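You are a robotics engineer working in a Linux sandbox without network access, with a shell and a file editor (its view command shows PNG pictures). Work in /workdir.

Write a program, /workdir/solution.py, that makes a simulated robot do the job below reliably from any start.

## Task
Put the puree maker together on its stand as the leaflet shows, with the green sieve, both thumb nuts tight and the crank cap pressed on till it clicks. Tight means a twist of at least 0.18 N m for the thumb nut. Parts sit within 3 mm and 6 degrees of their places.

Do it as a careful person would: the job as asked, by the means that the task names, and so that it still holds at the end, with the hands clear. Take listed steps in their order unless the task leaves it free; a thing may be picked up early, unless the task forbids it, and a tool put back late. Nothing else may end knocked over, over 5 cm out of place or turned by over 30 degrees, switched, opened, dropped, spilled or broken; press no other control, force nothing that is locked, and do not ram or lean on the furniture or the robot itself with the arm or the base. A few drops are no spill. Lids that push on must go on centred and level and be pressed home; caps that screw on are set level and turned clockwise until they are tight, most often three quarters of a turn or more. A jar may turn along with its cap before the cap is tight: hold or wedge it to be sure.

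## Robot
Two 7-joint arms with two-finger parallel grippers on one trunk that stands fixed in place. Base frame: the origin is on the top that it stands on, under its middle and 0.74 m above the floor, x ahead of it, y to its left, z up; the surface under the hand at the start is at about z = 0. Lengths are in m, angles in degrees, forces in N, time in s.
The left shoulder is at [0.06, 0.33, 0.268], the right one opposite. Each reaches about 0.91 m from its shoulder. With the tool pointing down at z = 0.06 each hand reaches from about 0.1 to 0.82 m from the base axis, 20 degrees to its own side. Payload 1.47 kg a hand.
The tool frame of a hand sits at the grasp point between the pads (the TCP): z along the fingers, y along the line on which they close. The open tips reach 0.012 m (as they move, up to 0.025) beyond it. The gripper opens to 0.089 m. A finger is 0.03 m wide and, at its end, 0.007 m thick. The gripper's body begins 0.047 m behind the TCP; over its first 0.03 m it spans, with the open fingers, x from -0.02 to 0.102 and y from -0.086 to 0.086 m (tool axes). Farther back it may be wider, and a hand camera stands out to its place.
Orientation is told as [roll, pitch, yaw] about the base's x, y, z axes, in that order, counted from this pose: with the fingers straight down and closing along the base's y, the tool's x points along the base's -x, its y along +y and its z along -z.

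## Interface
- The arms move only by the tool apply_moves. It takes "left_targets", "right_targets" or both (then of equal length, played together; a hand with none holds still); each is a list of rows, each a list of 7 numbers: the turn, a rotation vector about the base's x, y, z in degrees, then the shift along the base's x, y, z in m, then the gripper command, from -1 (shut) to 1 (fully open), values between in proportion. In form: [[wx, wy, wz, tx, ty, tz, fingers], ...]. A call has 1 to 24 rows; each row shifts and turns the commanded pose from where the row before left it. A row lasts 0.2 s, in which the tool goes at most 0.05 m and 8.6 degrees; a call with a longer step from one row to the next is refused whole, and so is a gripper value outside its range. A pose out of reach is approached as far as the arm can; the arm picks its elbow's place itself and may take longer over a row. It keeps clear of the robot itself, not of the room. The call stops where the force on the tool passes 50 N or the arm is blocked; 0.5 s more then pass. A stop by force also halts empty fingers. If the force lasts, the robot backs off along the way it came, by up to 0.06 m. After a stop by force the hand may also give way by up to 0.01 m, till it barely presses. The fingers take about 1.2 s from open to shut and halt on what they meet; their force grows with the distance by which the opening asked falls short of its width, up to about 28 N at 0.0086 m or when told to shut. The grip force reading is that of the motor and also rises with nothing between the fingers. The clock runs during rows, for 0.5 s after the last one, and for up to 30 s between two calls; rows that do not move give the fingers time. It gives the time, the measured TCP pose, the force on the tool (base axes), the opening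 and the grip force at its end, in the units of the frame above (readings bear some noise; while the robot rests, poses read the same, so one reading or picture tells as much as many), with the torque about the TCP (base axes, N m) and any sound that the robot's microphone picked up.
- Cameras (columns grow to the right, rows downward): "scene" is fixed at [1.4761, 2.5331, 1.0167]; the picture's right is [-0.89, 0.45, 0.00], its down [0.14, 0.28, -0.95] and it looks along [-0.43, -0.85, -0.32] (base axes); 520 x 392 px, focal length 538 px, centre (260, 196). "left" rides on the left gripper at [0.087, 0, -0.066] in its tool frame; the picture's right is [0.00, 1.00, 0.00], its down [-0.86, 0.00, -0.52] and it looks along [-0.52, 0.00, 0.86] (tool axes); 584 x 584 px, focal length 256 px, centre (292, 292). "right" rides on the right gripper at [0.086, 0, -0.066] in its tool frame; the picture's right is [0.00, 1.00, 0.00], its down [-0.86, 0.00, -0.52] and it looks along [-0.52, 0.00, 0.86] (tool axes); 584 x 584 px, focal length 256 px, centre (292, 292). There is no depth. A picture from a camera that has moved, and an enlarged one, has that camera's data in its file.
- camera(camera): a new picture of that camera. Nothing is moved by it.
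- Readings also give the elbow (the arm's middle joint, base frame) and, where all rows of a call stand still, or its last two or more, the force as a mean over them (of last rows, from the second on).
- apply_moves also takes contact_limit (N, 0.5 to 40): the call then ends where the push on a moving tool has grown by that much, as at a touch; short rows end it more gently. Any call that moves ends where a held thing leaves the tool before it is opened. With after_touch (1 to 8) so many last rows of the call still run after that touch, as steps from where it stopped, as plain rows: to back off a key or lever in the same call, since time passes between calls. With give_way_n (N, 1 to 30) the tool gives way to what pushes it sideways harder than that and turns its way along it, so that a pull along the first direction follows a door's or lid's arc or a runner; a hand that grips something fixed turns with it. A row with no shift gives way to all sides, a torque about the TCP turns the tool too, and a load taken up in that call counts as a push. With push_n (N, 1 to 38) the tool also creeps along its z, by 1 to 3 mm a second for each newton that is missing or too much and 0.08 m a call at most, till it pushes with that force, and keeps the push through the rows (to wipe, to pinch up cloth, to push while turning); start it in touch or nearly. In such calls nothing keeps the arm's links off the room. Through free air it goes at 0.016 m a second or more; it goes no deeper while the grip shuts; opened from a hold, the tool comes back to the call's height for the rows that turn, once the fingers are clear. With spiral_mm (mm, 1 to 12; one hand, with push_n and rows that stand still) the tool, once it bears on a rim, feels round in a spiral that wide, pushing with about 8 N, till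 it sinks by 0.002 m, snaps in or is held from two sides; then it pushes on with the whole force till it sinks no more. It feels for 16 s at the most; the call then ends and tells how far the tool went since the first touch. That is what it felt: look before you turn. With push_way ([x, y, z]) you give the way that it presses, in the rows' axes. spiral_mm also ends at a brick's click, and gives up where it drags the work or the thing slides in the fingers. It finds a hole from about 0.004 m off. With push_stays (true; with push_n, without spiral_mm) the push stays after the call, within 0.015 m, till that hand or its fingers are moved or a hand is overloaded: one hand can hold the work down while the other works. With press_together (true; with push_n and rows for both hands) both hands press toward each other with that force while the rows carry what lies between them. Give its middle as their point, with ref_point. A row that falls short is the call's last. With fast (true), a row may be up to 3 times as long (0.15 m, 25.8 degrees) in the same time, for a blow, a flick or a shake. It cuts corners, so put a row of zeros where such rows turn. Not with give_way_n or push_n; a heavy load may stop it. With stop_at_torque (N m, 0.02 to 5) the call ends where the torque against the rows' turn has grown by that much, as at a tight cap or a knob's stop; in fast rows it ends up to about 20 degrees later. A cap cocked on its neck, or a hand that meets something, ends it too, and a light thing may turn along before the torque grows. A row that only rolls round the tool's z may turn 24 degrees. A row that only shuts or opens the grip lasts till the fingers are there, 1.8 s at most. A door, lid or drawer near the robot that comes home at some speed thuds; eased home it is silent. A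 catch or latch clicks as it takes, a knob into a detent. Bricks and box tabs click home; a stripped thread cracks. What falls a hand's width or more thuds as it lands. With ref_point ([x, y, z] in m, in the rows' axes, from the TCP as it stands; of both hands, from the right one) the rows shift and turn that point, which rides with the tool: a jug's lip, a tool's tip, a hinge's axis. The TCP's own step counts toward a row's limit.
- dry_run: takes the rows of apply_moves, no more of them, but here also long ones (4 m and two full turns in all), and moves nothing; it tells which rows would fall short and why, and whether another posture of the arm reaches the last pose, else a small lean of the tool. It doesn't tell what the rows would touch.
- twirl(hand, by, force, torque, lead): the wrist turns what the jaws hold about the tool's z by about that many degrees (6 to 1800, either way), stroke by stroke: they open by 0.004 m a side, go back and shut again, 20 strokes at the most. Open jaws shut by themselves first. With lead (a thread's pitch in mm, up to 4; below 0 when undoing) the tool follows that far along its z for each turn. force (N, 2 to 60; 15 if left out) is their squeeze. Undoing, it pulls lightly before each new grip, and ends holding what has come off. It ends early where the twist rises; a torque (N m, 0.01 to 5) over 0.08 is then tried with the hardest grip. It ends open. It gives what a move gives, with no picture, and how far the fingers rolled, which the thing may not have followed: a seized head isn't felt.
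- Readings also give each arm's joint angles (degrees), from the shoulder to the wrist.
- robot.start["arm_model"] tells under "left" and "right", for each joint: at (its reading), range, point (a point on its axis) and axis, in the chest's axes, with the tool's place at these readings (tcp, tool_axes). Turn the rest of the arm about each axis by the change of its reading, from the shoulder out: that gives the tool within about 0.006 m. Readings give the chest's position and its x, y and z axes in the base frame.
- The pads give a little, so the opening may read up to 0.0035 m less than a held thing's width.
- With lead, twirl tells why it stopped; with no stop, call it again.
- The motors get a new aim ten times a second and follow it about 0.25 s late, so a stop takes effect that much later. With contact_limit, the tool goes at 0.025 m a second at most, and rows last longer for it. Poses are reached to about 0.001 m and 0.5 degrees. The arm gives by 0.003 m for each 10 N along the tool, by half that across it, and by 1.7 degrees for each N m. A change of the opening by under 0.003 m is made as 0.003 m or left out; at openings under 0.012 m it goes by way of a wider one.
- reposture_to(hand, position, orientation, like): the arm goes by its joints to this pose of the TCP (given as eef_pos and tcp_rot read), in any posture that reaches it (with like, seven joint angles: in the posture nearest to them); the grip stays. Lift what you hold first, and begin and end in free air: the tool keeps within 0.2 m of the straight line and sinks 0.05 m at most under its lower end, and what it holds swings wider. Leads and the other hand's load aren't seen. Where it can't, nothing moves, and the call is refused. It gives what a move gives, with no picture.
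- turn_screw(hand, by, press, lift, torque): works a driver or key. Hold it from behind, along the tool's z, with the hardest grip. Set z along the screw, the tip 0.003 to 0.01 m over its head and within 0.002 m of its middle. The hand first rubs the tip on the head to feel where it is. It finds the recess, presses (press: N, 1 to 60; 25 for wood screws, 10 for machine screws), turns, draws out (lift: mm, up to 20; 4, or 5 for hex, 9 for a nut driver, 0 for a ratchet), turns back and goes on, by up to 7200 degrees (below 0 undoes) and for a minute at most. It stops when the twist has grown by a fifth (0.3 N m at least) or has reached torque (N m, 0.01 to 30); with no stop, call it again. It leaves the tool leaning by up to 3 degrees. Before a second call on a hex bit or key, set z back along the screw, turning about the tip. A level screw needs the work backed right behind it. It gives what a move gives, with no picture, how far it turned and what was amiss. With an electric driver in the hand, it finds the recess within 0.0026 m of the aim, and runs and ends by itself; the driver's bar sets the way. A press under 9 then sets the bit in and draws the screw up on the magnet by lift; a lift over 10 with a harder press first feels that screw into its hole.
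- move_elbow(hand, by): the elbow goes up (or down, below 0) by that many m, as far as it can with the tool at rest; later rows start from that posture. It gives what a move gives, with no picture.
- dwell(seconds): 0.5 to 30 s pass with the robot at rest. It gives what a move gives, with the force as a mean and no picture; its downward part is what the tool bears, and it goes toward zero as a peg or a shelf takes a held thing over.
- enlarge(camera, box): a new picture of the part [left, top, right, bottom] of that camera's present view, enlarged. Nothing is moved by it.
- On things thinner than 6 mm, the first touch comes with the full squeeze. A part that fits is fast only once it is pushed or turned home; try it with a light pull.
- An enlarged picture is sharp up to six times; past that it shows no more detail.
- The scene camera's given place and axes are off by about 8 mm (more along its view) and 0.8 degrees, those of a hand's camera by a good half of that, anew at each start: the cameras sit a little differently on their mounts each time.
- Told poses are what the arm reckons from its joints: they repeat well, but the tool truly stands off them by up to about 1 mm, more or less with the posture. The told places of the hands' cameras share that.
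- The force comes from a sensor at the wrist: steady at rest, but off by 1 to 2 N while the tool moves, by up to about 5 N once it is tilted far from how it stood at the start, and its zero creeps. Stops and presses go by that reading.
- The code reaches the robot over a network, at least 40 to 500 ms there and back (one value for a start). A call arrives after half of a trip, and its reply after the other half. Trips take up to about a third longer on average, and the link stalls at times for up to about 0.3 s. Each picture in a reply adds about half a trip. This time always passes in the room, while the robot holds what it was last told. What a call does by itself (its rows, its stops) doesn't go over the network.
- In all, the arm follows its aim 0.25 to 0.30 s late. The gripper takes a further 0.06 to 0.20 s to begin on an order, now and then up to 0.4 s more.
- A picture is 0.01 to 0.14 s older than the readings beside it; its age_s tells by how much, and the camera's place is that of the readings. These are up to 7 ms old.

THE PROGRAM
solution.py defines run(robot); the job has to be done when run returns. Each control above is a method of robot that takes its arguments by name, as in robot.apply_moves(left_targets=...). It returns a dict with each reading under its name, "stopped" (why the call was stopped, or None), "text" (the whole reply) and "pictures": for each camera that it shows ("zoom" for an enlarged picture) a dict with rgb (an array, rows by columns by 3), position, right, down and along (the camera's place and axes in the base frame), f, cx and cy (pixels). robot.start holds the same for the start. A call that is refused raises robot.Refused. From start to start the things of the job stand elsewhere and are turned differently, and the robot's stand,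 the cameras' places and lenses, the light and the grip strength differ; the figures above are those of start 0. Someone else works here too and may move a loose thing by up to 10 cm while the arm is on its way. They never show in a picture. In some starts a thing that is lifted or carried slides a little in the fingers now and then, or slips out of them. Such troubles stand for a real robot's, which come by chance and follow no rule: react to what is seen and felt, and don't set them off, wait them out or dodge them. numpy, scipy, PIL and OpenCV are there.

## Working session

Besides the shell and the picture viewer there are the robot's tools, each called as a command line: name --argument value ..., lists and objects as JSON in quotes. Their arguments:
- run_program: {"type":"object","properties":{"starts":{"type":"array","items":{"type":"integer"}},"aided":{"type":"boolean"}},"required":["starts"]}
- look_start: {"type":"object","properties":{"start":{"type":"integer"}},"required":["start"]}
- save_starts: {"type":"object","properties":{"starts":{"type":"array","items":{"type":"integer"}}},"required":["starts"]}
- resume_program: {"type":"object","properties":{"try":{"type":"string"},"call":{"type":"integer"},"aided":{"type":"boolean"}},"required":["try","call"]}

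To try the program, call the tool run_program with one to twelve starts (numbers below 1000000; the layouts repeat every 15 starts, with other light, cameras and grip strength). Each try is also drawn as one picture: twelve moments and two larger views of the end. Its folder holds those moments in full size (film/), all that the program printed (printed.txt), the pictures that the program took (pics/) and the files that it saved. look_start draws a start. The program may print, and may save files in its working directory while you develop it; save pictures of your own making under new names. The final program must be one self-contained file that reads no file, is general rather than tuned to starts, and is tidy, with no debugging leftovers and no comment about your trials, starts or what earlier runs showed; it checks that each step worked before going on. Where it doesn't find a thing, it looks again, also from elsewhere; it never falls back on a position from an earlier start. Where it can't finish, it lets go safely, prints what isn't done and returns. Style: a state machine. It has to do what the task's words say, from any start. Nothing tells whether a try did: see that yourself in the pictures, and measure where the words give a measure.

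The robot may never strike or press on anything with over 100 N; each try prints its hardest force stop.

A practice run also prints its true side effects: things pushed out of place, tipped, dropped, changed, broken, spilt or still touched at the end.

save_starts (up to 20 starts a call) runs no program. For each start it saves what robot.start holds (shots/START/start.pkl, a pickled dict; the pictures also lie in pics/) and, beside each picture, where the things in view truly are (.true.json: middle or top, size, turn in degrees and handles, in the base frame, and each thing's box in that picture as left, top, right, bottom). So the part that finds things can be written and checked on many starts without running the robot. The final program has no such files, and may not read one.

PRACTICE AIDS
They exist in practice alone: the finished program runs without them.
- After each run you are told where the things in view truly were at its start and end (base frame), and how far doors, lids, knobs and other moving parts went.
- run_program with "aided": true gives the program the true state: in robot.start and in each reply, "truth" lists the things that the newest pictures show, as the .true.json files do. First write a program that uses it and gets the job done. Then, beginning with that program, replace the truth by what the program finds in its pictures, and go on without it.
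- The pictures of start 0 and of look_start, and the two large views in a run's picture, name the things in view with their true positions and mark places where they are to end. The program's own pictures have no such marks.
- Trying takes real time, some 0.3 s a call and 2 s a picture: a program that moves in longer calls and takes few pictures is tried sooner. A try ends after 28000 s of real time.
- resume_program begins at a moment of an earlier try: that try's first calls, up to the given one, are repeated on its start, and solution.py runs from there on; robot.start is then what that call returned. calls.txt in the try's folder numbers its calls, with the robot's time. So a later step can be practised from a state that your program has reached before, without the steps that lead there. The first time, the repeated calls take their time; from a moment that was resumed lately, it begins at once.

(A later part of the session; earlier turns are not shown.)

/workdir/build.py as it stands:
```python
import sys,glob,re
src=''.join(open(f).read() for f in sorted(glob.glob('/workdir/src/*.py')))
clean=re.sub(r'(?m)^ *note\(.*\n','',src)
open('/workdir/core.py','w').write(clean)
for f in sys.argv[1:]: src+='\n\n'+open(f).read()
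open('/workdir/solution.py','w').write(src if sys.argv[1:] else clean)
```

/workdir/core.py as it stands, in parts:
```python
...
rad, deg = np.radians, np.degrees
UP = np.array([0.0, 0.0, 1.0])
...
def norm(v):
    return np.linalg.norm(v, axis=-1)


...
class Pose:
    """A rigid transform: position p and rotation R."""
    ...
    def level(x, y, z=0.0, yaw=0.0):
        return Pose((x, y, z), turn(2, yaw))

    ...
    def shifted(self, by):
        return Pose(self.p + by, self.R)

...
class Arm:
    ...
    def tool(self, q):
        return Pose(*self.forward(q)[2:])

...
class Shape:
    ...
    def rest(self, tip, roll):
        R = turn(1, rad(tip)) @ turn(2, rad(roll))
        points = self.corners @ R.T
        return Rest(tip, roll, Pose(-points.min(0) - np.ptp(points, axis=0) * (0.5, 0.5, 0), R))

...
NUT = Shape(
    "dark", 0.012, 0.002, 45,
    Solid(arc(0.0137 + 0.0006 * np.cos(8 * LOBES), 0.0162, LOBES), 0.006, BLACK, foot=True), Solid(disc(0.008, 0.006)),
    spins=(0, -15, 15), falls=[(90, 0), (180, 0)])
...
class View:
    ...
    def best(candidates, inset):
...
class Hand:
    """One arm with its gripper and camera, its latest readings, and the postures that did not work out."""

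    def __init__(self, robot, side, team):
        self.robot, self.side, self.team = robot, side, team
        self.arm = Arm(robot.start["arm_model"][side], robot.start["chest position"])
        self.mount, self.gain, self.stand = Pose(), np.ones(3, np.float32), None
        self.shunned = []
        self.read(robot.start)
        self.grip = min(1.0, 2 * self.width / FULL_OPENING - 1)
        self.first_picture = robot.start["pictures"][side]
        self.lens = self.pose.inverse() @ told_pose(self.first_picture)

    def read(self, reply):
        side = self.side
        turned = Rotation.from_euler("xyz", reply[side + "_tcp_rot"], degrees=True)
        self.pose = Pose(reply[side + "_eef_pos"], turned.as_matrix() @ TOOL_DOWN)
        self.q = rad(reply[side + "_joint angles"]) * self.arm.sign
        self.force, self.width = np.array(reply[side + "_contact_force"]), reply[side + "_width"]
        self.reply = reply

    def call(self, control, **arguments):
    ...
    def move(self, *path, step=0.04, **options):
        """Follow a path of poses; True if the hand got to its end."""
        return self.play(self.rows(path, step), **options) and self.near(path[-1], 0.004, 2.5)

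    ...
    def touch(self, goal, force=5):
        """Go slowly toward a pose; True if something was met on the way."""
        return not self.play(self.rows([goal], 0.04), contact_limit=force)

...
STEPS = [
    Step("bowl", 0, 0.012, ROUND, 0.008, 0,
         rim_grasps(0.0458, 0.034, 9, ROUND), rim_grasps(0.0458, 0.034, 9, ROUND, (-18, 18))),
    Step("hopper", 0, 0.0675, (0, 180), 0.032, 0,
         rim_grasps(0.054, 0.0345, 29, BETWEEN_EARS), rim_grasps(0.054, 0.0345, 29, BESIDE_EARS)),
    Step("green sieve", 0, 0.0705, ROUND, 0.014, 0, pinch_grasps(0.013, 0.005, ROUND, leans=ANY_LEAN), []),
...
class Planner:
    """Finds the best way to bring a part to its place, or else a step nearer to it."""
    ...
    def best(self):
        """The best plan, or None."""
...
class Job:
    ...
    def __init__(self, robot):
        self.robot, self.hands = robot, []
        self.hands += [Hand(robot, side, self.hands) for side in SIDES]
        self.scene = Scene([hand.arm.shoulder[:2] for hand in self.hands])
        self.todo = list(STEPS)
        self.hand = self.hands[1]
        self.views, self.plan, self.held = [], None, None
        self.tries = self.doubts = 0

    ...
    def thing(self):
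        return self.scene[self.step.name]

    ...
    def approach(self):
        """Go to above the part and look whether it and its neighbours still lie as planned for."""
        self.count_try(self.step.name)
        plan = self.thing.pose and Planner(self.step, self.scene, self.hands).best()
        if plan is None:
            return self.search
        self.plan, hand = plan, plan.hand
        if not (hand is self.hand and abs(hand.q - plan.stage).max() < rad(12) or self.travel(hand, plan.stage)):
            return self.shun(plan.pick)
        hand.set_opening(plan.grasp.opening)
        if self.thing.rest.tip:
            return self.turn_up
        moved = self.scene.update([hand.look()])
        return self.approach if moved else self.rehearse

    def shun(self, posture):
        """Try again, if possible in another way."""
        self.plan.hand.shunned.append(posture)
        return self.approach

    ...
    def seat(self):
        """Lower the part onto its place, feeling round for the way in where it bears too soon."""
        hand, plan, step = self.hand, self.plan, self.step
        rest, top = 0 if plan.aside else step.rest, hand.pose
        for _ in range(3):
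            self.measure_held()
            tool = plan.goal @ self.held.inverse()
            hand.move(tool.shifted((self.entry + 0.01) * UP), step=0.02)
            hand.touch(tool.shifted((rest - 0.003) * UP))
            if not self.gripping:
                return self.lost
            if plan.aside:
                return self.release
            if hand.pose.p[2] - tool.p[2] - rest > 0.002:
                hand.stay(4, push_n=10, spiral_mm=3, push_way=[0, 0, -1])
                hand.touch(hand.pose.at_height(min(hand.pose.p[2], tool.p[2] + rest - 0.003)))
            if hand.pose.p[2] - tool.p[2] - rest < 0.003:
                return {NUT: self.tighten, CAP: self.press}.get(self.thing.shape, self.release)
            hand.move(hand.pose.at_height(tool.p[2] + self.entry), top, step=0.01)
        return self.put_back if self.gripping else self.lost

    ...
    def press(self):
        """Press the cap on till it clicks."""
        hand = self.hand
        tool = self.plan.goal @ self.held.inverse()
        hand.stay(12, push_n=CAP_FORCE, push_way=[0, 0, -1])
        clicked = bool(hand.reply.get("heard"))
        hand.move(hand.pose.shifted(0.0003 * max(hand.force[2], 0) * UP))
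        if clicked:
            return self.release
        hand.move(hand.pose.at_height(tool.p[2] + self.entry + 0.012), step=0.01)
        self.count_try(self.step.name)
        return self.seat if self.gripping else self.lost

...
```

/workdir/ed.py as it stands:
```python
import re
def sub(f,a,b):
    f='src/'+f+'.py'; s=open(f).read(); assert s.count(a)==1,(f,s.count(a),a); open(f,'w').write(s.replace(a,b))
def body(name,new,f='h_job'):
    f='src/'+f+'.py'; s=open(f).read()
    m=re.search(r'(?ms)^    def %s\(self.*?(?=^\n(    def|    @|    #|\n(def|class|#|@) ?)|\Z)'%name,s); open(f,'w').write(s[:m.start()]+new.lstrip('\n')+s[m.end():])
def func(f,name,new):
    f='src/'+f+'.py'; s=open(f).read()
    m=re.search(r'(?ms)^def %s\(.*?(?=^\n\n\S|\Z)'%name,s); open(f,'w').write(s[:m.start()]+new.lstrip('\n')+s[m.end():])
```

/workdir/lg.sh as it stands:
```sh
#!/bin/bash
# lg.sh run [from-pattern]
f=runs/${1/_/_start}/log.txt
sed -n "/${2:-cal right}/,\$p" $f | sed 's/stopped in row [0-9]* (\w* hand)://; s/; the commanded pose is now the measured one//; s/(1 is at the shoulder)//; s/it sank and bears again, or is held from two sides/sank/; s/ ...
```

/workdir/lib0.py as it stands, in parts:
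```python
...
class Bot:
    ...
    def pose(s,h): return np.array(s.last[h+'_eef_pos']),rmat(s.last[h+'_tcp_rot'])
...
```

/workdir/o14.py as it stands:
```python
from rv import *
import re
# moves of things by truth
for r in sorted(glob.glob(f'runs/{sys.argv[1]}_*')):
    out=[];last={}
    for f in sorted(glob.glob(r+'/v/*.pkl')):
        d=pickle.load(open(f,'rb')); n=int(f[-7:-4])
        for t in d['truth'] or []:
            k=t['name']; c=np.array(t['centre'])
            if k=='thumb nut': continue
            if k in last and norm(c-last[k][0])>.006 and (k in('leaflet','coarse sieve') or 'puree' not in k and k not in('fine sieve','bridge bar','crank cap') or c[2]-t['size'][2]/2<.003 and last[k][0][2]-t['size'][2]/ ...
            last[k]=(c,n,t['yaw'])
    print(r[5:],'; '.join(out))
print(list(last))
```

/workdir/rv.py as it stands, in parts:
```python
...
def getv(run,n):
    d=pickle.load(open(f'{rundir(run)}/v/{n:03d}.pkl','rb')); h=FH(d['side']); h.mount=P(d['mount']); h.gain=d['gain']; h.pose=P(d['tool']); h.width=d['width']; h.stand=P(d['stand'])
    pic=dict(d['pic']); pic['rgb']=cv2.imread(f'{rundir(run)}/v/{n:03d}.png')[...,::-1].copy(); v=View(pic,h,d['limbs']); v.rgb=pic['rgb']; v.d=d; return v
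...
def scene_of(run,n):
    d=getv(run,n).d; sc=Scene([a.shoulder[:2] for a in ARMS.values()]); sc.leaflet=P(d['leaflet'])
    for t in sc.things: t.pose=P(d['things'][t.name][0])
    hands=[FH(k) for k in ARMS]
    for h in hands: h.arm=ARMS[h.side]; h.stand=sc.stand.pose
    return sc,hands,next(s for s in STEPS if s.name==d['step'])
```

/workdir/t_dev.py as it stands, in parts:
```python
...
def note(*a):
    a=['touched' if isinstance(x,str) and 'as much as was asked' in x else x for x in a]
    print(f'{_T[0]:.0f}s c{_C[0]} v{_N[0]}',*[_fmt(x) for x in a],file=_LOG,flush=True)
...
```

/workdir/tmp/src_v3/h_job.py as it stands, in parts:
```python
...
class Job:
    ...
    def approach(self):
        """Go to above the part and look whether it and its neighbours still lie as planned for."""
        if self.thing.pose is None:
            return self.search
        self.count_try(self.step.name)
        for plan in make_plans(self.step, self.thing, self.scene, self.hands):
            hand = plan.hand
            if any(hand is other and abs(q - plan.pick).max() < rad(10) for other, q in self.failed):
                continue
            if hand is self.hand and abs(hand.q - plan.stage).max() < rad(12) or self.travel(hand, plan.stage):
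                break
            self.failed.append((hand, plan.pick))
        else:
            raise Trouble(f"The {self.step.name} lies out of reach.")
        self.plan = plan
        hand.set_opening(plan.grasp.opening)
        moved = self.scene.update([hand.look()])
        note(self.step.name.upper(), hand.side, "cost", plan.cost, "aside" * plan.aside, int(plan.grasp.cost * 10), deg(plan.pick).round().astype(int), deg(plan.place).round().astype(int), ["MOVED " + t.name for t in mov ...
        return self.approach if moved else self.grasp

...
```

run_program --starts '[31,32,34,35,36,37,38,40,41,43,44,48]' --aided true

```text
start 31: the program ran to its end; ended at 964 s after 353 calls; force stops 0; side effects: none; picture: runs/020_start31/film.png
truly, at the start (base frame, m): puree bowl middle [0.104, -0.128, 0.026], turned 87.0 degrees; puree hopper middle [0.287, -0.029, 0.025], turned -115.0 degrees; fine sieve middle [0.223, -0.292, 0.009], turned 65.0 degrees; puree paddle middle [0.456, -0.222, 0.044], turned -158.0 degrees; bridge bar middle [0.459, -0.451, 0.008], turned -79.0 degrees; puree crank middle [0.539, -0.302, 0.02], turned -128.0 degrees; thumb nut middle [0.633, -0.351, 0.009], turned 162.0 degrees; thumb nut middle [0.445, -0.075, 0.009], turned -76.0 degrees; crank cap middle [0.395, -0.135, 0.01], turned 54.0 degrees; leaflet middle [0.505, 0.078, 0.133], turned -46.0 degrees
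truly, at the end (base frame, m): puree bowl middle [0.302, -0.187, 0.038], turned 42.0 degrees; puree hopper middle [0.301, -0.187, 0.093], turned -45.0 degrees; fine sieve middle [0.302, -0.187, 0.08], turned 109.0 degrees; puree paddle middle [0.301, -0.186, 0.118], turned -164.0 degrees; bridge bar middle [0.301, -0.187, 0.126], turned -45.0 degrees; puree crank middle [0.295, -0.213, 0.156], turned -104.0 degrees; thumb nut middle [0.361, -0.247, 0.134], turned 138.0 degrees; thumb nut middle [0.24, -0.127, 0.134], turned -146.0 degrees; crank cap middle [0.302, -0.187, 0.16], turned 57.0 degrees
The puree maker is assembled.

start 32: the program ran to its end; ended at 853 s after 353 calls; force stops 0; side effects: none; picture: runs/020_start32/film.png
truly, at the start (base frame, m): puree bowl middle [0.336, 0.438, 0.026], turned -8.0 degrees; puree hopper middle [0.526, 0.31, 0.025], turned -124.0 degrees; fine sieve middle [0.473, 0.505, 0.009], turned -8.0 degrees; puree paddle middle [0.266, 0.02, 0.044], turned 32.0 degrees; bridge bar middle [0.093, 0.021, 0.008], turned -44.0 degrees; puree crank middle [0.159, 0.17, 0.02], turned -155.0 degrees; thumb nut middle [0.282, -0.165, 0.009], turned 80.0 degrees; thumb nut middle [0.353, 0.049, 0.009], turned 89.0 degrees; crank cap middle [0.398, 0.098, 0.01], turned 150.0 degrees; leaflet middle [0.628, 0.006, 0.133], turned -139.0 degrees
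truly, at the end (base frame, m): puree bowl middle [0.309, 0.195, 0.038], turned -70.0 degrees; puree hopper middle [0.308, 0.195, 0.093], turned 45.0 degrees; fine sieve middle [0.308, 0.195, 0.08], turned -53.0 degrees; puree paddle middle [0.31, 0.197, 0.118], turned 106.0 degrees; bridge bar middle [0.308, 0.195, 0.126], turned 45.0 degrees; puree crank middle [0.282, 0.202, 0.156], turned 166.0 degrees; thumb nut middle [0.247, 0.134, 0.134], turned 78.0 degrees; thumb nut middle [0.368, 0.255, 0.134], turned 95.0 degrees; crank cap middle [0.308, 0.195, 0.16], turned 164.0 degrees
The puree maker is assembled.

start 34: the program ran to its end; ended at 869 s after 336 calls; force stops 0; side effects: none; picture: runs/020_start34/film.png
truly, at the start (base frame, m): puree bowl middle [0.36, -0.065, 0.026], turned -165.0 degrees; puree hopper middle [0.238, 0.072, 0.025], turned -44.0 degrees; fine sieve middle [0.099, -0.165, 0.009], turned -111.0 degrees; puree paddle middle [0.435, -0.308, 0.044], turned 172.0 degrees; bridge bar middle [0.303, -0.456, 0.008], turned 157.0 degrees; puree crank middle [0.478, -0.434, 0.02], turned -26.0 degrees; thumb nut middle [0.177, -0.297, 0.009], turned -109.0 degrees; thumb nut middle [0.541, -0.199, 0.009], turned -16.0 degrees; crank cap middle [0.586, -0.225, 0.01], turned 162.0 degrees; leaflet middle [0.547, 0.043, 0.133], turned -49.0 degrees
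truly, at the end (base frame, m): puree bowl middle [0.3, -0.189, 0.038], turned 166.0 degrees; puree hopper middle [0.301, -0.188, 0.093], turned -45.0 degrees; fine sieve middle [0.3, -0.187, 0.08], turned -80.0 degrees; puree paddle middle [0.299, -0.186, 0.118], turned -163.0 degrees; bridge bar middle [0.3, -0.188, 0.126], turned 135.0 degrees; puree crank middle [0.295, -0.214, 0.156], turned -103.0 degrees; thumb nut middle [0.24, -0.127, 0.134], turned -108.0 degrees; thumb nut middle [0.361, -0.248, 0.134], turned -39.0 degrees; crank cap middle [0.3, -0.188, 0.16], turned -177.0 degrees
The puree maker is assembled.

start 35: the program ran to its end; ended at 1074 s after 438 calls; force stops 0; side effects: none; picture: runs/020_start35/film.png
truly, at the start (base frame, m): puree bowl middle [0.439, 0.361, 0.026], turned -140.0 degrees; puree hopper middle [0.543, 0.266, 0.025], turned -133.0 degrees; fine sieve middle [0.511, 0.506, 0.009], turned -92.0 degrees; puree paddle middle [0.244, 0.034, 0.044], turned -21.0 degrees; bridge bar middle [0.171, -0.088, 0.008], turned 142.0 degrees; puree crank middle [0.097, 0.141, 0.02], turned 90.0 degrees; thumb nut middle [0.314, 0.321, 0.009], turned 1.0 degrees; thumb nut middle [0.428, 0.185, 0.009], turned 124.0 degrees; crank cap middle [0.331, 0.095, 0.01], turned -166.0 degrees; leaflet middle [0.556, 0.007, 0.133], turned -135.0 degrees; coarse sieve middle [0.661, 0.421, 0.009], turned -135.0 degrees
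truly, at the end (base frame, m): puree bowl middle [0.308, 0.193, 0.038], turned 117.0 degrees; puree hopper middle [0.307, 0.194, 0.093], turned 45.0 degrees; fine sieve middle [0.308, 0.194, 0.08], turned -137.0 degrees; puree paddle middle [0.309, 0.192, 0.118], turned -15.0 degrees; bridge bar middle [0.308, 0.194, 0.126], turned -135.0 degrees; puree crank middle [0.283, 0.202, 0.156], turned 165.0 degrees; thumb nut middle [0.247, 0.134, 0.134], turned -51.0 degrees; thumb nut middle [0.368, 0.255, 0.134], turned 109.0 degrees; crank cap middle [0.308, 0.195, 0.16], turned -147.0 degrees
The puree maker is assembled.

start 36: the program ran to its end; ended at 817 s after 311 calls; force stops 0; side effects: none; picture: runs/020_start36/film.png
truly, at the start (base frame, m): puree bowl middle [0.395, -0.084, 0.026], turned -130.0 degrees; puree hopper middle [0.238, 0.05, 0.025], turned 146.0 degrees; puree paddle middle [0.49, -0.166, 0.044], turned -110.0 degrees; bridge bar middle [0.354, -0.421, 0.008], turned 13.0 degrees; puree crank middle [0.627, -0.266, 0.02], turned -166.0 degrees; thumb nut middle [0.195, -0.234, 0.009], turned -29.0 degrees; thumb nut middle [0.483, -0.327, 0.009], turned 166.0 degrees; crank cap middle [0.52, -0.466, 0.01], turned -74.0 degrees; leaflet middle [0.535, 0.082, 0.133], turned -39.0 degrees
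truly, at the end (base frame, m): puree bowl middle [0.301, -0.189, 0.038], turned -144.0 degrees; puree hopper middle [0.301, -0.187, 0.093], turned 135.0 degrees; fine sieve middle [0.301, -0.187, 0.08], turned -67.0 degrees; puree paddle middle [0.299, -0.186, 0.118], turned -164.0 degrees; bridge bar middle [0.3, -0.187, 0.126], turned 135.0 degrees; puree crank middle [0.294, -0.213, 0.156], turned -104.0 degrees; thumb nut middle [0.24, -0.127, 0.134], turned -95.0 degrees; thumb nut middle [0.361, -0.247, 0.134], turned 152.0 degrees; crank cap middle [0.301, -0.187, 0.16], turned -26.0 degrees
The puree maker is assembled.

start 37: the program ran to its end; ended at 770 s after 332 calls; force stops 0; side effects: none; picture: runs/020_start37/film.png
truly, at the start (base frame, m): puree bowl middle [0.018, -0.194, 0.026], turned -23.0 degrees; puree hopper middle [0.24, -0.024, 0.025], turned 57.0 degrees; fine sieve middle [0.105, 0.05, 0.009], turned 44.0 degrees; puree paddle middle [0.225, -0.414, 0.044], turned -24.0 degrees; bridge bar middle [0.59, -0.508, 0.008], turned -60.0 degrees; puree crank middle [0.302, -0.472, 0.02], turned -129.0 degrees; thumb nut middle [0.243, -0.267, 0.009], turned 132.0 degrees; thumb nut middle [0.373, -0.348, 0.009], turned -179.0 degrees; crank cap middle [0.426, -0.229, 0.01], turned 89.0 degrees; leaflet middle [0.609, -0.03, 0.133], turned -42.0 degrees
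truly, at the end (base frame, m): puree bowl middle [0.3, -0.187, 0.038], turned -98.0 degrees; puree hopper middle [0.3, -0.188, 0.093], turned 135.0 degrees; fine sieve middle [0.3, -0.188, 0.08], turned 59.0 degrees; puree paddle middle [0.302, -0.188, 0.118], turned 76.0 degrees; bridge bar middle [0.3, -0.188, 0.126], turned -45.0 degrees; puree crank middle [0.294, -0.214, 0.156], turned -104.0 degrees; thumb nut middle [0.24, -0.127, 0.134], turned 128.0 degrees; thumb nut middle [0.361, -0.248, 0.134], turned 170.0 degrees; crank cap middle [0.3, -0.188, 0.16], turned 117.0 degrees
The puree maker is assembled.

start 38: the program ran to its end; ended at 739 s after 303 calls; force stops 0; side effects: none; picture: runs/020_start38/film.png
truly, at the start (base frame, m): puree bowl middle [0.024, 0.21, 0.026], turned -93.0 degrees; puree hopper middle [0.258, 0.25, 0.025], turned 89.0 degrees; fine sieve middle [0.124, 0.48, 0.009], turned 11.0 degrees; puree paddle middle [0.241, -0.046, 0.044], turned -66.0 degrees; bridge bar middle [0.056, -0.205, 0.008], turned 5.0 degrees; puree crank middle [0.241, -0.193, 0.02], turned -92.0 degrees; thumb nut middle [0.147, -0.101, 0.009], turned -28.0 degrees; thumb nut middle [0.362, 0.055, 0.009], turned -121.0 degrees; crank cap middle [0.329, -0.189, 0.01], turned 99.0 degrees; stoneware crock middle [0.55, -0.345, 0.043], turned -90.0 degrees; coarse sieve middle [0.27, 0.515, 0.009], turned -90.0 degrees; leaflet middle [0.533, 0.029, 0.133], turned -88.0 degrees
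truly, at the end (base frame, m): puree bowl middle [0.181, 0.105, 0.038], turned 13.0 degrees; puree hopper middle [0.181, 0.105, 0.093], turned 90.0 degrees; fine sieve middle [0.18, 0.106, 0.08], turned -64.0 degrees; puree paddle middle [0.178, 0.105, 0.118], turned -91.0 degrees; bridge bar middle [0.18, 0.106, 0.126], turned -90.0 degrees; puree crank middle [0.157, 0.093, 0.156], turned -151.0 degrees; thumb nut middle [0.18, 0.19, 0.134], turned -65.0 degrees; thumb nut middle [0.18, 0.02, 0.134], turned -173.0 degrees; crank cap middle [0.18, 0.106, 0.16], turned 98.0 degrees
The puree maker is assembled.

start 40: the program ran to its end; ended at 802 s after 305 calls; force stops 0; side effects: none; picture: runs/020_start40/film.png
truly, at the start (base frame, m): puree bowl middle [0.281, 0.401, 0.026], turned 26.0 degrees; puree hopper middle [0.517, 0.293, 0.025], turned -24.0 degrees; fine sieve middle [0.603, 0.534, 0.009], turned 86.0 degrees; puree paddle middle [0.177, 0.114, 0.045], turned -31.0 degrees; bridge bar middle [0.167, -0.182, 0.008], turned -13.0 degrees; puree crank middle [0.384, 0.035, 0.02], turned 77.0 degrees; thumb nut middle [0.347, 0.101, 0.009], turned 102.0 degrees; thumb nut middle [0.087, -0.066, 0.009], turned 85.0 degrees; crank cap middle [0.232, -0.035, 0.01], turned 179.0 degrees; leaflet middle [0.607, -0.016, 0.133], turned -130.0 degrees; coarse sieve middle [0.661, 0.421, 0.009], turned -135.0 degrees
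truly, at the end (base frame, m): puree bowl middle [0.309, 0.194, 0.038], turned -19.0 degrees; puree hopper middle [0.307, 0.194, 0.093], turned 45.0 degrees; fine sieve middle [0.308, 0.194, 0.08], turned 41.0 degrees; puree paddle middle [0.309, 0.192, 0.118], turned -13.0 degrees; bridge bar middle [0.308, 0.195, 0.126], turned 45.0 degrees; puree crank middle [0.282, 0.201, 0.156], turned 167.0 degrees; thumb nut middle [0.368, 0.255, 0.134], turned 109.0 degrees; thumb nut middle [0.247, 0.134, 0.134], turned 44.0 degrees; crank cap middle [0.308, 0.194, 0.16], turned -150.0 degrees
The puree maker is assembled.

start 41: the program ran to its end; ended at 483 s after 237 calls; force stops 0; side effects: none; picture: runs/020_start41/film.png
truly, at the start (base frame, m): puree bowl middle [0.434, 0.118, 0.026], turned -146.0 degrees; puree hopper middle [0.545, 0.264, 0.025], turned -131.0 degrees; fine sieve middle [0.345, 0.397, 0.009], turned 51.0 degrees; puree paddle middle [0.331, 0.02, 0.044], turned 34.0 degrees; bridge bar middle [0.024, 0.139, 0.008], turned -22.0 degrees; puree crank middle [0.138, 0.062, 0.02], turned -151.0 degrees; thumb nut middle [0.199, -0.157, 0.009], turned 94.0 degrees; leaflet middle [0.609, 0.007, 0.133], turned -127.0 degrees; coarse sieve middle [0.661, 0.421, 0.009], turned -135.0 degrees
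truly, at the end (base frame, m): puree bowl middle [0.434, 0.118, 0.026], turned -146.0 degrees; puree hopper middle [0.545, 0.264, 0.025], turned -131.0 degrees; fine sieve middle [0.345, 0.397, 0.009], turned 51.0 degrees; puree paddle middle [0.333, 0.017, 0.044], turned 35.0 degrees; bridge bar middle [0.024, 0.139, 0.008], turned -22.0 degrees; puree crank middle [0.138, 0.062, 0.02], turned -151.0 degrees; thumb nut middle [0.299, 0.051, 0.013], turned 126.0 degrees; crank cap middle [0.115, -0.083, 0.01], turned -94.0 degrees
The first thumb nut slipped out of the fingers.
The first thumb nut slipped out of the fingers.
Too many tries at the first thumb nut.
Not done: bowl, hopper, green sieve, paddle, bridge bar, first thumb nut, second thumb nut, crank, crank cap.

start 43: the program ran to its end; ended at 770 s after 296 calls; force stops 0; side effects: none; picture: runs/020_start43/film.png
truly, at the start (base frame, m): puree bowl middle [0.093, 0.167, 0.026], turned 174.0 degrees; puree hopper middle [0.353, 0.301, 0.025], turned -87.0 degrees; fine sieve middle [0.213, 0.404, 0.009], turned 91.0 degrees; puree paddle middle [0.312, -0.139, 0.044], turned 149.0 degrees; bridge bar middle [0.179, -0.118, 0.008], turned 80.0 degrees; puree crank middle [0.396, 0.124, 0.02], turned -33.0 degrees; thumb nut middle [0.077, -0.087, 0.009], turned -70.0 degrees; thumb nut middle [0.46, -0.139, 0.009], turned -78.0 degrees; crank cap middle [0.394, -0.303, 0.01], turned 91.0 degrees; leaflet middle [0.572, 0.185, 0.133], turned -89.0 degrees
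truly, at the end (base frame, m): puree bowl middle [0.231, 0.104, 0.038], turned -141.0 degrees; puree hopper middle [0.23, 0.105, 0.093], turned -90.0 degrees; fine sieve middle [0.229, 0.105, 0.08], turned 67.0 degrees; puree paddle middle [0.229, 0.107, 0.118], turned 153.0 degrees; bridge bar middle [0.23, 0.105, 0.126], turned 90.0 degrees; puree crank middle [0.207, 0.09, 0.156], turned -147.0 degrees; thumb nut middle [0.23, 0.02, 0.134], turned -131.0 degrees; thumb nut middle [0.23, 0.19, 0.134], turned 175.0 degrees; crank cap middle [0.229, 0.105, 0.16], turned 153.0 degrees
The puree maker is assembled.

start 44: the program ran to its end; ended at 1138 s after 443 calls; force stops 0; side effects: none; picture: runs/020_start44/film.png
truly, at the start (base frame, m): puree bowl middle [0.376, 0.413, 0.026], turned -156.0 degrees; puree hopper middle [0.552, 0.262, 0.025], turned -132.0 degrees; fine sieve middle [0.46, 0.522, 0.009], turned -10.0 degrees; puree paddle middle [0.18, -0.155, 0.044], turned -133.0 degrees; bridge bar middle [0.117, -0.024, 0.008], turned 43.0 degrees; puree crank middle [0.325, 0.041, 0.02], turned -63.0 degrees; thumb nut middle [0.264, 0.306, 0.009], turned 9.0 degrees; thumb nut middle [0.397, 0.133, 0.009], turned 10.0 degrees; crank cap middle [0.157, 0.164, 0.01], turned -20.0 degrees; leaflet middle [0.555, -0.033, 0.133], turned -129.0 degrees; coarse sieve middle [0.661, 0.421, 0.009], turned -135.0 degrees
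truly, at the end (base frame, m): puree bowl middle [0.309, 0.195, 0.038], turned 160.0 degrees; puree hopper middle [0.307, 0.195, 0.093], turned 45.0 degrees; fine sieve middle [0.308, 0.194, 0.08], turned -69.0 degrees; puree paddle middle [0.306, 0.194, 0.118], turned -135.0 degrees; bridge bar middle [0.308, 0.194, 0.126], turned 45.0 degrees; puree crank middle [0.282, 0.199, 0.156], turned 168.0 degrees; thumb nut middle [0.368, 0.255, 0.134], turned -66.0 degrees; thumb nut middle [0.247, 0.134, 0.134], turned -44.0 degrees; crank cap middle [0.308, 0.194, 0.16], turned 65.0 degrees
The bridge bar slipped out of the fingers.
The crank cap slipped out of the fingers.
The puree maker is assembled.

start 48: the program ran to its end; ended at 880 s after 380 calls; force stops 0; side effects: none; picture: runs/020_start48/film.png
truly, at the start (base frame, m): puree bowl middle [0.196, 0.412, 0.026], turned -168.0 degrees; puree hopper middle [0.374, 0.412, 0.025], turned -89.0 degrees; fine sieve middle [0.08, 0.591, 0.009], turned -35.0 degrees; puree paddle middle [0.401, 0.241, 0.044], turned -13.0 degrees; bridge bar middle [0.052, 0.168, 0.008], turned 38.0 degrees; puree crank middle [0.277, -0.106, 0.02], turned 47.0 degrees; thumb nut middle [0.364, 0.164, 0.009], turned -13.0 degrees; thumb nut middle [0.274, 0.066, 0.009], turned 15.0 degrees; crank cap middle [0.136, 0.028, 0.01], turned -124.0 degrees; leaflet middle [0.589, 0.151, 0.133], turned -94.0 degrees; coarse sieve middle [0.32, 0.615, 0.009], turned -90.0 degrees
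truly, at the end (base frame, m): puree bowl middle [0.231, 0.204, 0.038], turned 143.0 degrees; puree hopper middle [0.23, 0.205, 0.093], turned -90.0 degrees; fine sieve middle [0.231, 0.205, 0.08], turned -107.0 degrees; puree paddle middle [0.232, 0.204, 0.118], turned 30.0 degrees; bridge bar middle [0.231, 0.205, 0.126], turned 90.0 degrees; puree crank middle [0.208, 0.192, 0.156], turned -149.0 degrees; thumb nut middle [0.23, 0.29, 0.134], turned -49.0 degrees; thumb nut middle [0.23, 0.12, 0.134], turned -27.0 degrees; crank cap middle [0.23, 0.205, 0.16], turned -80.0 degrees
The crank slipped out of the fingers.
The puree maker is assembled.
```

```bash
cd /workdir; python3 sm.py 020; python3 o14.py 020; ./lg.sh 020_41 missing 200 | grep -v '\* dry' | head -70
```

```text
== 020_31 OK sieve@15 shun pick; bowl@26 sp; hopper@30 down [1.7 -11.0] 6.2 0.14; hopper@31 mv hopper; sieve@42 apply_moves  {'the right tool went since the first touch': [-0.0019, 0.0, -0.0067]}; sieve@42 sp; bar@54 sp; second@66 sp; cap@77 held 0.61 1.5 0.58 -2.6 -0.06 -3.6 -0
== 020_32 OK bowl@19 sp -3mm; paddle@34 hover [1.4 -0.58] 0.59 0.06; paddle@34 shun pick; paddle@35 mv paddle; second@64 sp; crank@66 shun pick x2
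== 020_34 OK first@15 shun pick; paddle@42 down [0.00 0.00] 0.00 0.00; paddle@43 mv paddle; bar@54 apply_moves  {'the right tool went since the first touch': [-0.0014, -0.0006, -0.0013]}; bar@54 sp; first@60 sp; cap@78 sp -4mm; cap@79 held 0.35 0 0 0 0 0 0; cap@79 apply_moves  {'heard': 'pop'}
== 020_35 OK cap@29 down [0.00 0.00] 0.00 0.00; cap@30 mv crank cap; bowl@38 hover [-1.2 0.83] -0.0000 0.39; bowl@38 shun pick; hopper@49 sp 6mm; hopper@50 held 0.53 5 0.55 -1 -0.13 4.7 0.56; hopper@50 sp 6mm; hopper@51 held 0.35 0 0 0 0 0 0; hopper@51 sp 7mm; hopper@51 put back; hopper@52 held 0.35 0 0 0 0 0 0 x2; hopper@55 mv hopper; bar@78 sp; second@90 sp; crank@92 shun pick
== 020_36 OK bar@49 sp; second@61 sp; crank@67 sp
== 020_37 OK @14 missing (crock) early (first thumb nut, crank cap); first@15 shun pick x2; cap@24 hover [-6.5 -0.29] 0.0000 0.97; bar@53 mv crock
== 020_38 OK paddle@38 REFUSED reposture_to it found no way there; nothing moved x2; paddle@38 shun pick; crank@67 sp
== 020_40 OK first@15 mv crank; hopper@32 sp -11mm
== 020_41 FAIL first@18 apply_moves stopped in row 14 (right hand): the held thing left the tool; the commanded pose is now the meas; first@18 carried False 0.03; first@18 LOST [0.21 0.0652 0.14] 0.00; first@19 search [0.20 0.09 -0.00]; first@26 apply_moves stopped in row 19 (left hand): the held thing left the tool; the commanded pose is now the measu; first@26 carried False 0.05; first@26 LOST [0.32 0.13 0.18] 0.00; first@27 search [0.31 0.06 0.0143] x11
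== 020_43 OK bowl@15 shun pick; bowl@19 held 0.7 -3.3 -0.23 1.3 0.41 -1.6 -0.4; bowl@20 sp -2mm; paddle@38 held 0.51 0.57 0.08 11.9 -0.34 2.8 0.27; paddle@38 apply_moves  {'the left tool went since the first touch': [-0.0008, 0.0003, -0.0009]}; paddle@38 sp; bar@40 shun pick; first@51 held 0.35 0 0 0 0 0 0
== 020_44 OK first@15 shun pick; first@18 down [0.00 0.00] 0.00 0.00; first@19 mv first; bar@53 apply_moves stopped in row 8 (left hand): the held thing left the tool; the commanded pose is now the measur; bar@53 carried False 0.03; bar@53 LOST [0.23 0.0453 0.12] 0.00; bar@54 search [0.20 -0.01 0.0000]; second@80 sp; cap@94 shun pick x3; cap@100 held 0.75 1 0.1 -2.4 0.11 -4 -0.12; cap@100 apply_moves stopped in row 13 (left hand): the held thing left the tool; the commanded pose is now the measu; cap@100 LOST [0.18 0.0151 0.0614] 0.00; cap@101 search [0.17 0.04 -0.0000]
== 020_48 OK @8 apply_moves  {'right hand out of reach, approached as far as the arm can': 'row 5 (row 5: the arm would meet x2; paddle@42 held 0.65 -0.18 0.51 3.6 -0.15 0.13 -0.4 x2; bar@45 shun place; bar@46 shun pick; bar@51 held 0.56 1.4 -0.02 1.9 0.02 3.2 0.06; bar@52 check -0.54 -0.55 0.06 0.37; first@58 sp; second@64 sp; crank@69 apply_moves stopped in row 9 (right hand): the held thing left the tool; the commanded pose is now the measu; crank@69 carried False 0.03; crank@69 LOST [0.29 0.0274 0.10] 0.00; crank@70 search [0.29 0.00 -0.00]
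020_start31 hopper v29-30 [-29.  69.] -1
020_start32 paddle v33-34 [-43.  14.] 2; paddle v34-35 [-42.  14.] 1
020_start34 paddle v41-42 [ 85. -16.] -6
020_start35 cap v28-29 [ -9. -83.] 5
020_start36 
020_start37 
020_start38 
020_start40 
020_start41 
020_start43 
020_start44 
020_start48 
['puree bowl', 'puree hopper', 'fine sieve', 'puree paddle', 'bridge bar', 'puree crank', 'crank cap', 'leaflet', 'stoneware crock', 'coarse sieve']
71s c43 v14 missing () early (first thumb nut)
102s c53 v15 FIRST THUMB NUT right cost 8.1 aside 24 [49 46 26 93 8 42 90] [64 15 -2 133 9 56 10] ()
105s c57 v16   hover [-0.34 -0.56] -3.2 0.81
110s c60 v17   down [-0.43 0.01] 0.22 0.83
113s c63 v18   held 0.0287 0.73 [-0.26 1.4 -0.27] [0.05 -0.64 0.07] 4
117s c65 v18    * apply_moves  the held thing left the tool {'heard': 'thud'}
117s c65 v18   carried False 0.03 [-22 -3 23 -17 1 17 22]
117s c65 v18   LOST [0.21 0.0652 0.14] 0.00
122s c69 v19   search [0.20 0.09 -0.00]
139s c78 v22   EXAMINE 3 0.96 0 0 [0.20 0.08 0.00] 0.00
145s c81 v23 FIRST THUMB NUT left cost 7.5 aside 13 [-40 -9 -28 165 21 26 65] [-7 13 4 135 5 44 15] ()
148s c85 v24   hover [-0.62 0.85] -0.83 0.90
153s c88 v25   down [-0.18 0.11] -0.93 0.77
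156s c91 v26   held 0.0269 0.80 [0.12 0.07 0.05] [0.06 -0.74 0.30] 4
161s c93 v26    * apply_moves  the held thing left the tool {'heard': 'thud'}
161s c93 v26   carried False 0.0500 [-20 -28 -17 3 -3 24 6]
161s c93 v26   LOST [0.32 0.13 0.18] 0.00
164s c97 v27   search [0.31 0.06 0.0143]
186s c107 v30   EXAMINE 3 0.80 90 0 [0.31 0.06 0.0143] -140.0
186s c108 v31   search [0.29 0.05 0.0143]
216s c121 v34   EXAMINE 3 0.80 90 0 [0.31 0.06 0.0143] -140.0
216s c122 v35   search [0.31 0.06 0.0143]
247s c135 v38   EXAMINE 3 0.85 90 0 [0.31 0.05 0.0143] -150.0
247s c136 v39   search [0.31 0.06 0.0143]
278s c149 v42   EXAMINE 3 0.86 90 0 [0.31 0.05 0.0143] -150.0
278s c150 v43   search [0.31 0.05 0.0143]
294s c156 v46   EXAMINE 3 0.82 90 0 [0.31 0.06 0.0143] -140.0
294s c157 v47   search [0.31 0.05 0.0143]
325s c171 v50   EXAMINE 3 0.78 90 0 [0.31 0.05 0.0143] -150.0
325s c172 v51   search [0.31 0.05 0.0143]
357s c185 v54   EXAMINE 3 0.80 90 0 [0.31 0.06 0.0143] -140.0
357s c186 v55   search [0.31 0.06 0.0143]
391s c199 v58   EXAMINE 3 0.84 90 0 [0.31 0.06 0.0143] -140.0
391s c200 v59   search [0.31 0.05 0.0143]
410s c206 v62   EXAMINE 3 0.82 90 0 [0.31 0.06 0.0143] -140.0
410s c207 v63   search [0.29 0.05 0.0143]
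444s c221 v66   EXAMINE 3 0.84 90 0 [0.31 0.06 0.0143] -150.0
444s c222 v67   search [0.31 0.05 0.0143]
477s c235 v70   EXAMINE 3 0.84 90 0 [0.31 0.06 0.0143] -140.0
483s c237 v70 end
```

```bash
cd /workdir && ./lg.sh 020_34 'CRANK CAP' 190 | grep -v '\* dry' | tail -16; ./lg.sh 020_35 'HOPPER' 190 | grep -v '\* dry' | head -34; python3 rv.py 020_35 49 50 51 52
```

```text
818s c308 v75   hover [-0.49 0.52] 0.00 1.00
824s c311 v76   down [-0.07 -0.12] 0.00 1.00
828s c314 v77   held 0.0229 1.00 [0.10 0.69 -0.25] [-0.03 -0.06 -0.02] 2
834s c316 v77   carried True 0.03 [0 -3 0 -5 0 8 0]
834s c317 v78   held 0.0229 0.59 [0.26 -0.07 -0.25] [0.02 0.33 -0.03] 8
837s c319 v78   touch [-0.35 -0.69 4.8] [-0.70 -1.1 0.70]
842s c320 v78    * apply_moves  sank {'the right': [-0.0001, -0.0003, -0.0007], 'heard': 'snap'}
844s c321 v78   SPIRAL [-0.55 -0.79 -3.6] [-0.50 -1.00 1.9]
847s c322 v78   press [2.4 1.0 -9.1] [-9.2 -4.2 29.7]
850s c325 v79   held 0.0224 0.35 [0.00 0.00 0.00] [0.00 0.00 0.00] 8
851s c326 v79    * apply_moves  {'heard': 'pop'}
853s c327 v79   touch [-0.25 -0.29 -2.7] [0.20 0.40 0.90]
857s c328 v79    * apply_moves  {'heard': 'snap'}
857s c328 v79   press [2.1 1.0 -9.2] [-9.7 -6.3 29.0]
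861s c332 v80   check [-0.17 -0.37 0.98] [0.40 0.07 -0.0000] 1.00
869s c336 v80 end
286s c167 v45 HOPPER left cost 2.3  0 [78 29 -68 145 -2 14 -15] [-48 6 8 127 9 74 105] ()
290s c171 v46   hover [0.38 1.4] 0.12 0.92
296s c174 v47   down [0.57 -0.25] 0.19 0.82
300s c177 v48   held 0.0040 0.62 [-0.80 0.13 0.11] [0.09 -1.0 0.07] 22
311s c180 v48   carried True 0.03 [80 -11 -78 -9 -3 16 5]
311s c181 v49   held 0.0040 0.67 [1.0 1.2 2.0] [-1.0 0.79 -0.05] 22
315s c183 v49   touch [-0.45 0.06 27.4] [0.00 0.40 -0.50]
323s c184 v49    * apply_moves  sank {'the left': [0.0004, 0.0011, -0.0198]}
324s c185 v49   SPIRAL [-0.25 1.7 6.3] [0.80 -0.30 0.80]
327s c187 v50   held 0.0040 0.53 [5.0 0.55 -1.0] [-0.13 4.7 0.56] 22
332s c189 v50   touch [-0.32 0.74 27.8] [-0.20 0.60 -0.60]
337s c190 v50    * apply_moves  sank {'the left': [0.0002, 0.0001, -0.0195]}
339s c191 v50   SPIRAL [0.38 0.84 6.3] [0.10 -0.20 1.7]
342s c193 v51   held 0.0040 0.35 [0.00 0.00 0.00] [0.00 0.00 0.00] 22
346s c195 v51   touch [-0.52 0.44 34.1] [0.00 0.50 0.30]
353s c196 v51    * apply_moves  sank {'the left': [0.0011, 0.0006, -0.0261]}
354s c197 v51   SPIRAL [0.38 0.94 6.6] [0.30 0.10 0.90]
357s c198 v51   put back
357s c199 v52   held 0.0040 0.35 [0.00 0.00 0.00] [0.00 0.00 0.00] 22
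367s c202 v52   carried True 0.17 [-20 -20 16 -4 -41 14 29]
367s c203 v53   held 0.0040 0.35 [0.00 0.00 0.00] [0.00 0.00 0.00] 22
371s c205 v53   touch [0.07 -0.85 2.7] [-0.20 -1.00 -0.70]
388s c216 v55 HOPPER left cost 3.3  0 [84 38 -70 144 24 16 145] [-48 6 8 127 9 74 -75] (MOVED hopper)
398s c221 v56 HOPPER left cost 2.5  0 [54 12 -52 159 10 -13 105] [-26 9 -4 124 1 77 -90] ()
403s c225 v57   hover [-0.25 1.2] 0.74 0.90
410s c228 v58   down [-0.48 -0.05] 0.03 0.71
413s c231 v59   held 0.0040 0.64 [1.3 0.47 0.41] [0.82 0.09 0.98] 22
423s c234 v59   carried True 0.0300 [96 -43 -81 -10 -24 23 26]
423s c235 v60   held 0.0040 0.74 [0.07 0.33 -0.02] [-0.11 0.11 -0.21] 4
428s c237 v60   touch [-0.15 0.24 -2.2] [-0.20 0.30 2.7]
431s c240 v61   check [-0.05 0.60 -0.14] [-0.17 -0.25 -0.32] 0.71
438s c245 v62 GREEN SIEVE left cost 1.6  0 [24 21 -2 126 2 33 -70] [-31 -25 2 164 1 41 -75] ()
443s c249 v63   hover [0.47 1.1] 0.0000 1.00
449s c252 v64   down [0.27 0.47] 0.0000 0.91
```

View /workdir/tmp/a.png

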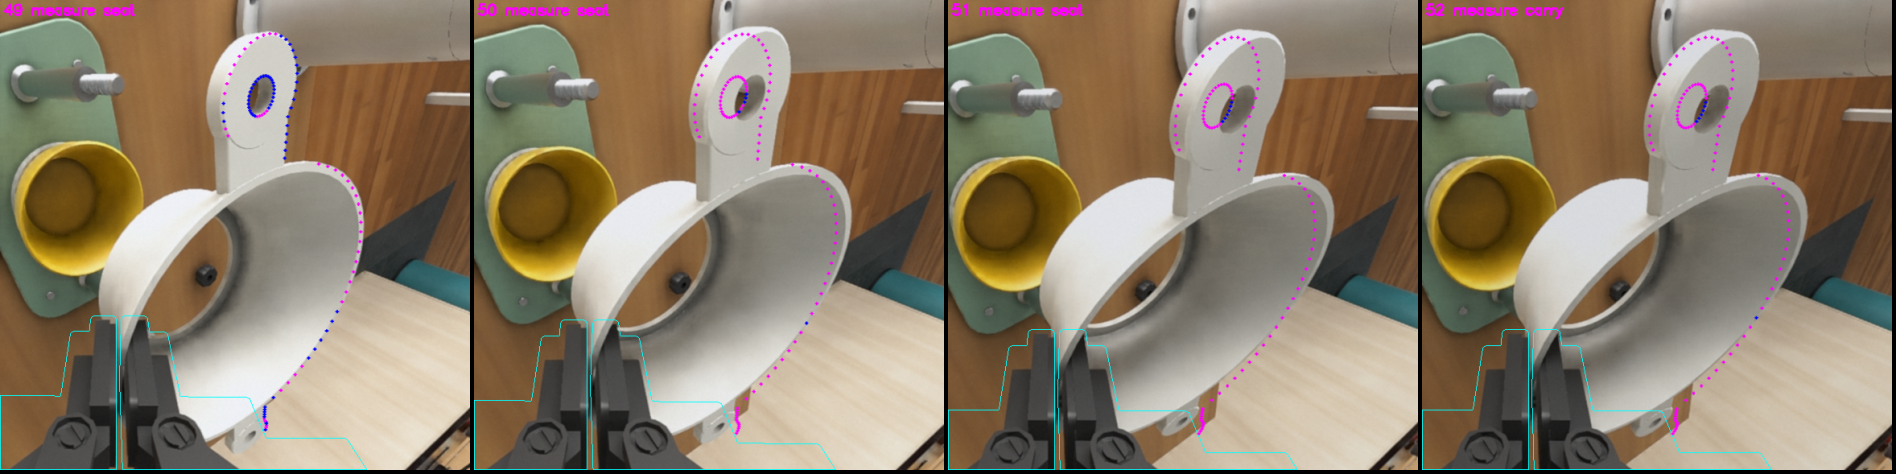

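```bash
cd /workdir && python3 - <<'E'
from ed import *
sub('h_job','''        plan = self.thing.pose and Planner(self.step, self.scene, self.hands).best()
        if plan is None:
            return self.search
''','''        if self.thing.pose is None:
            return self.search
        plan = Planner(self.step, self.scene, self.hands).best()
        if plan is None:
            return self.make_room
''')
sub('h_job','''    def shun(self, posture):''','''    def make_room(self):
        """No grasp fits the part: first set aside a neighbour, each at most once, else look at it again."""
        def gap(step):
            other = self.scene[step.name]
            if other is self.thing or other.pose is None or other.mounted or other in self.set_aside:
                return np.inf
            return norm(other.cloud - self.thing.middle).min()

        for step in sorted(STEPS, key=gap):
            aside = replace(step, yaws=())
            if gap(step) < 0.1 and Planner(aside, self.scene, self.hands).best():
                note("  ROOM", step.name, gap(step))
                self.set_aside.append(self.scene[step.name])
                self.todo.insert(0, aside)
                return self.approach
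        return self.search if self.step.yaws else self.next_step

    def shun(self, posture):''')
sub('h_job','self.views, self.plan, self.held = [], None, None','self.views, self.set_aside = [], []\n        self.plan = self.held = None')
sub('f_hand','''        self.reply = reply
''','''        self.reply, self.sound = reply, reply.get("heard") or self.sound
''')
sub('f_hand','        self.shunned = []\n','        self.shunned, self.sound = [], None\n')
sub('f_hand','''"""One arm with its gripper and camera, its latest readings, and the postures that did not work out."""''','''"""One arm with its gripper and camera, its latest readings and sound, and the postures that did not work out."""''')
sub('h_job','''            hand.touch(tool.shifted((rest - 0.003) * UP))
''','''            hand.sound = None
            hand.touch(tool.shifted((rest - 0.003) * UP))
''')
sub('h_job','''        clicked = bool(hand.reply.get("heard"))
        hand.move(hand.pose.shifted(0.0003 * max(hand.force[2], 0) * UP))
        if clicked:
''','''        hand.move(hand.pose.shifted(0.0003 * max(hand.force[2], 0) * UP))
        if hand.sound:
''')
E
python3 build.py; cat > tmp/x.py <<'E'
import sys; sys.path.insert(0,'.')
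from rv import *
np.set_printoptions(precision=0)
sc,hands,st=scene_of('020_41',31)
th=sc[st.name]; d=getv('020_41',31).d
print([(t['name'],t['centre'],t['tilt'],t['yaw']) for t in d['truth'] if 'nut' in t['name']])
th.rest=NUT.rests[1]; th.pose=Pose.level(.31,.056,0,rad(-140))@th.rest.pose
print(Planner(st,sc,hands).best())
for s in STEPS:
    o=sc[s.name]
    if o is th: continue
    g=norm(o.cloud-th.middle).min()
    if g<.1:
        p=Planner(replace(s,yaws=()),sc,hands).best(); print(s.name,g,p and (p.cost,p.goal.p*1e3))
        o.pose=p.goal; q=Planner(st,sc,hands).best(); print('then',q and q.cost)
E
python3 tmp/x.py; python3 rv.py 020_41 -28 -29 -31 -35
```

```text
[('thumb nut', [0.199, -0.157, 0.009], 0, 94.0), ('thumb nut', [0.299, 0.051, 0.013], 90, 126.0)]
None
paddle 0.020256171055455983 (np.float64(5.225952199106544), array([480., 400.,   0.]))
then 9.654403640901958
```

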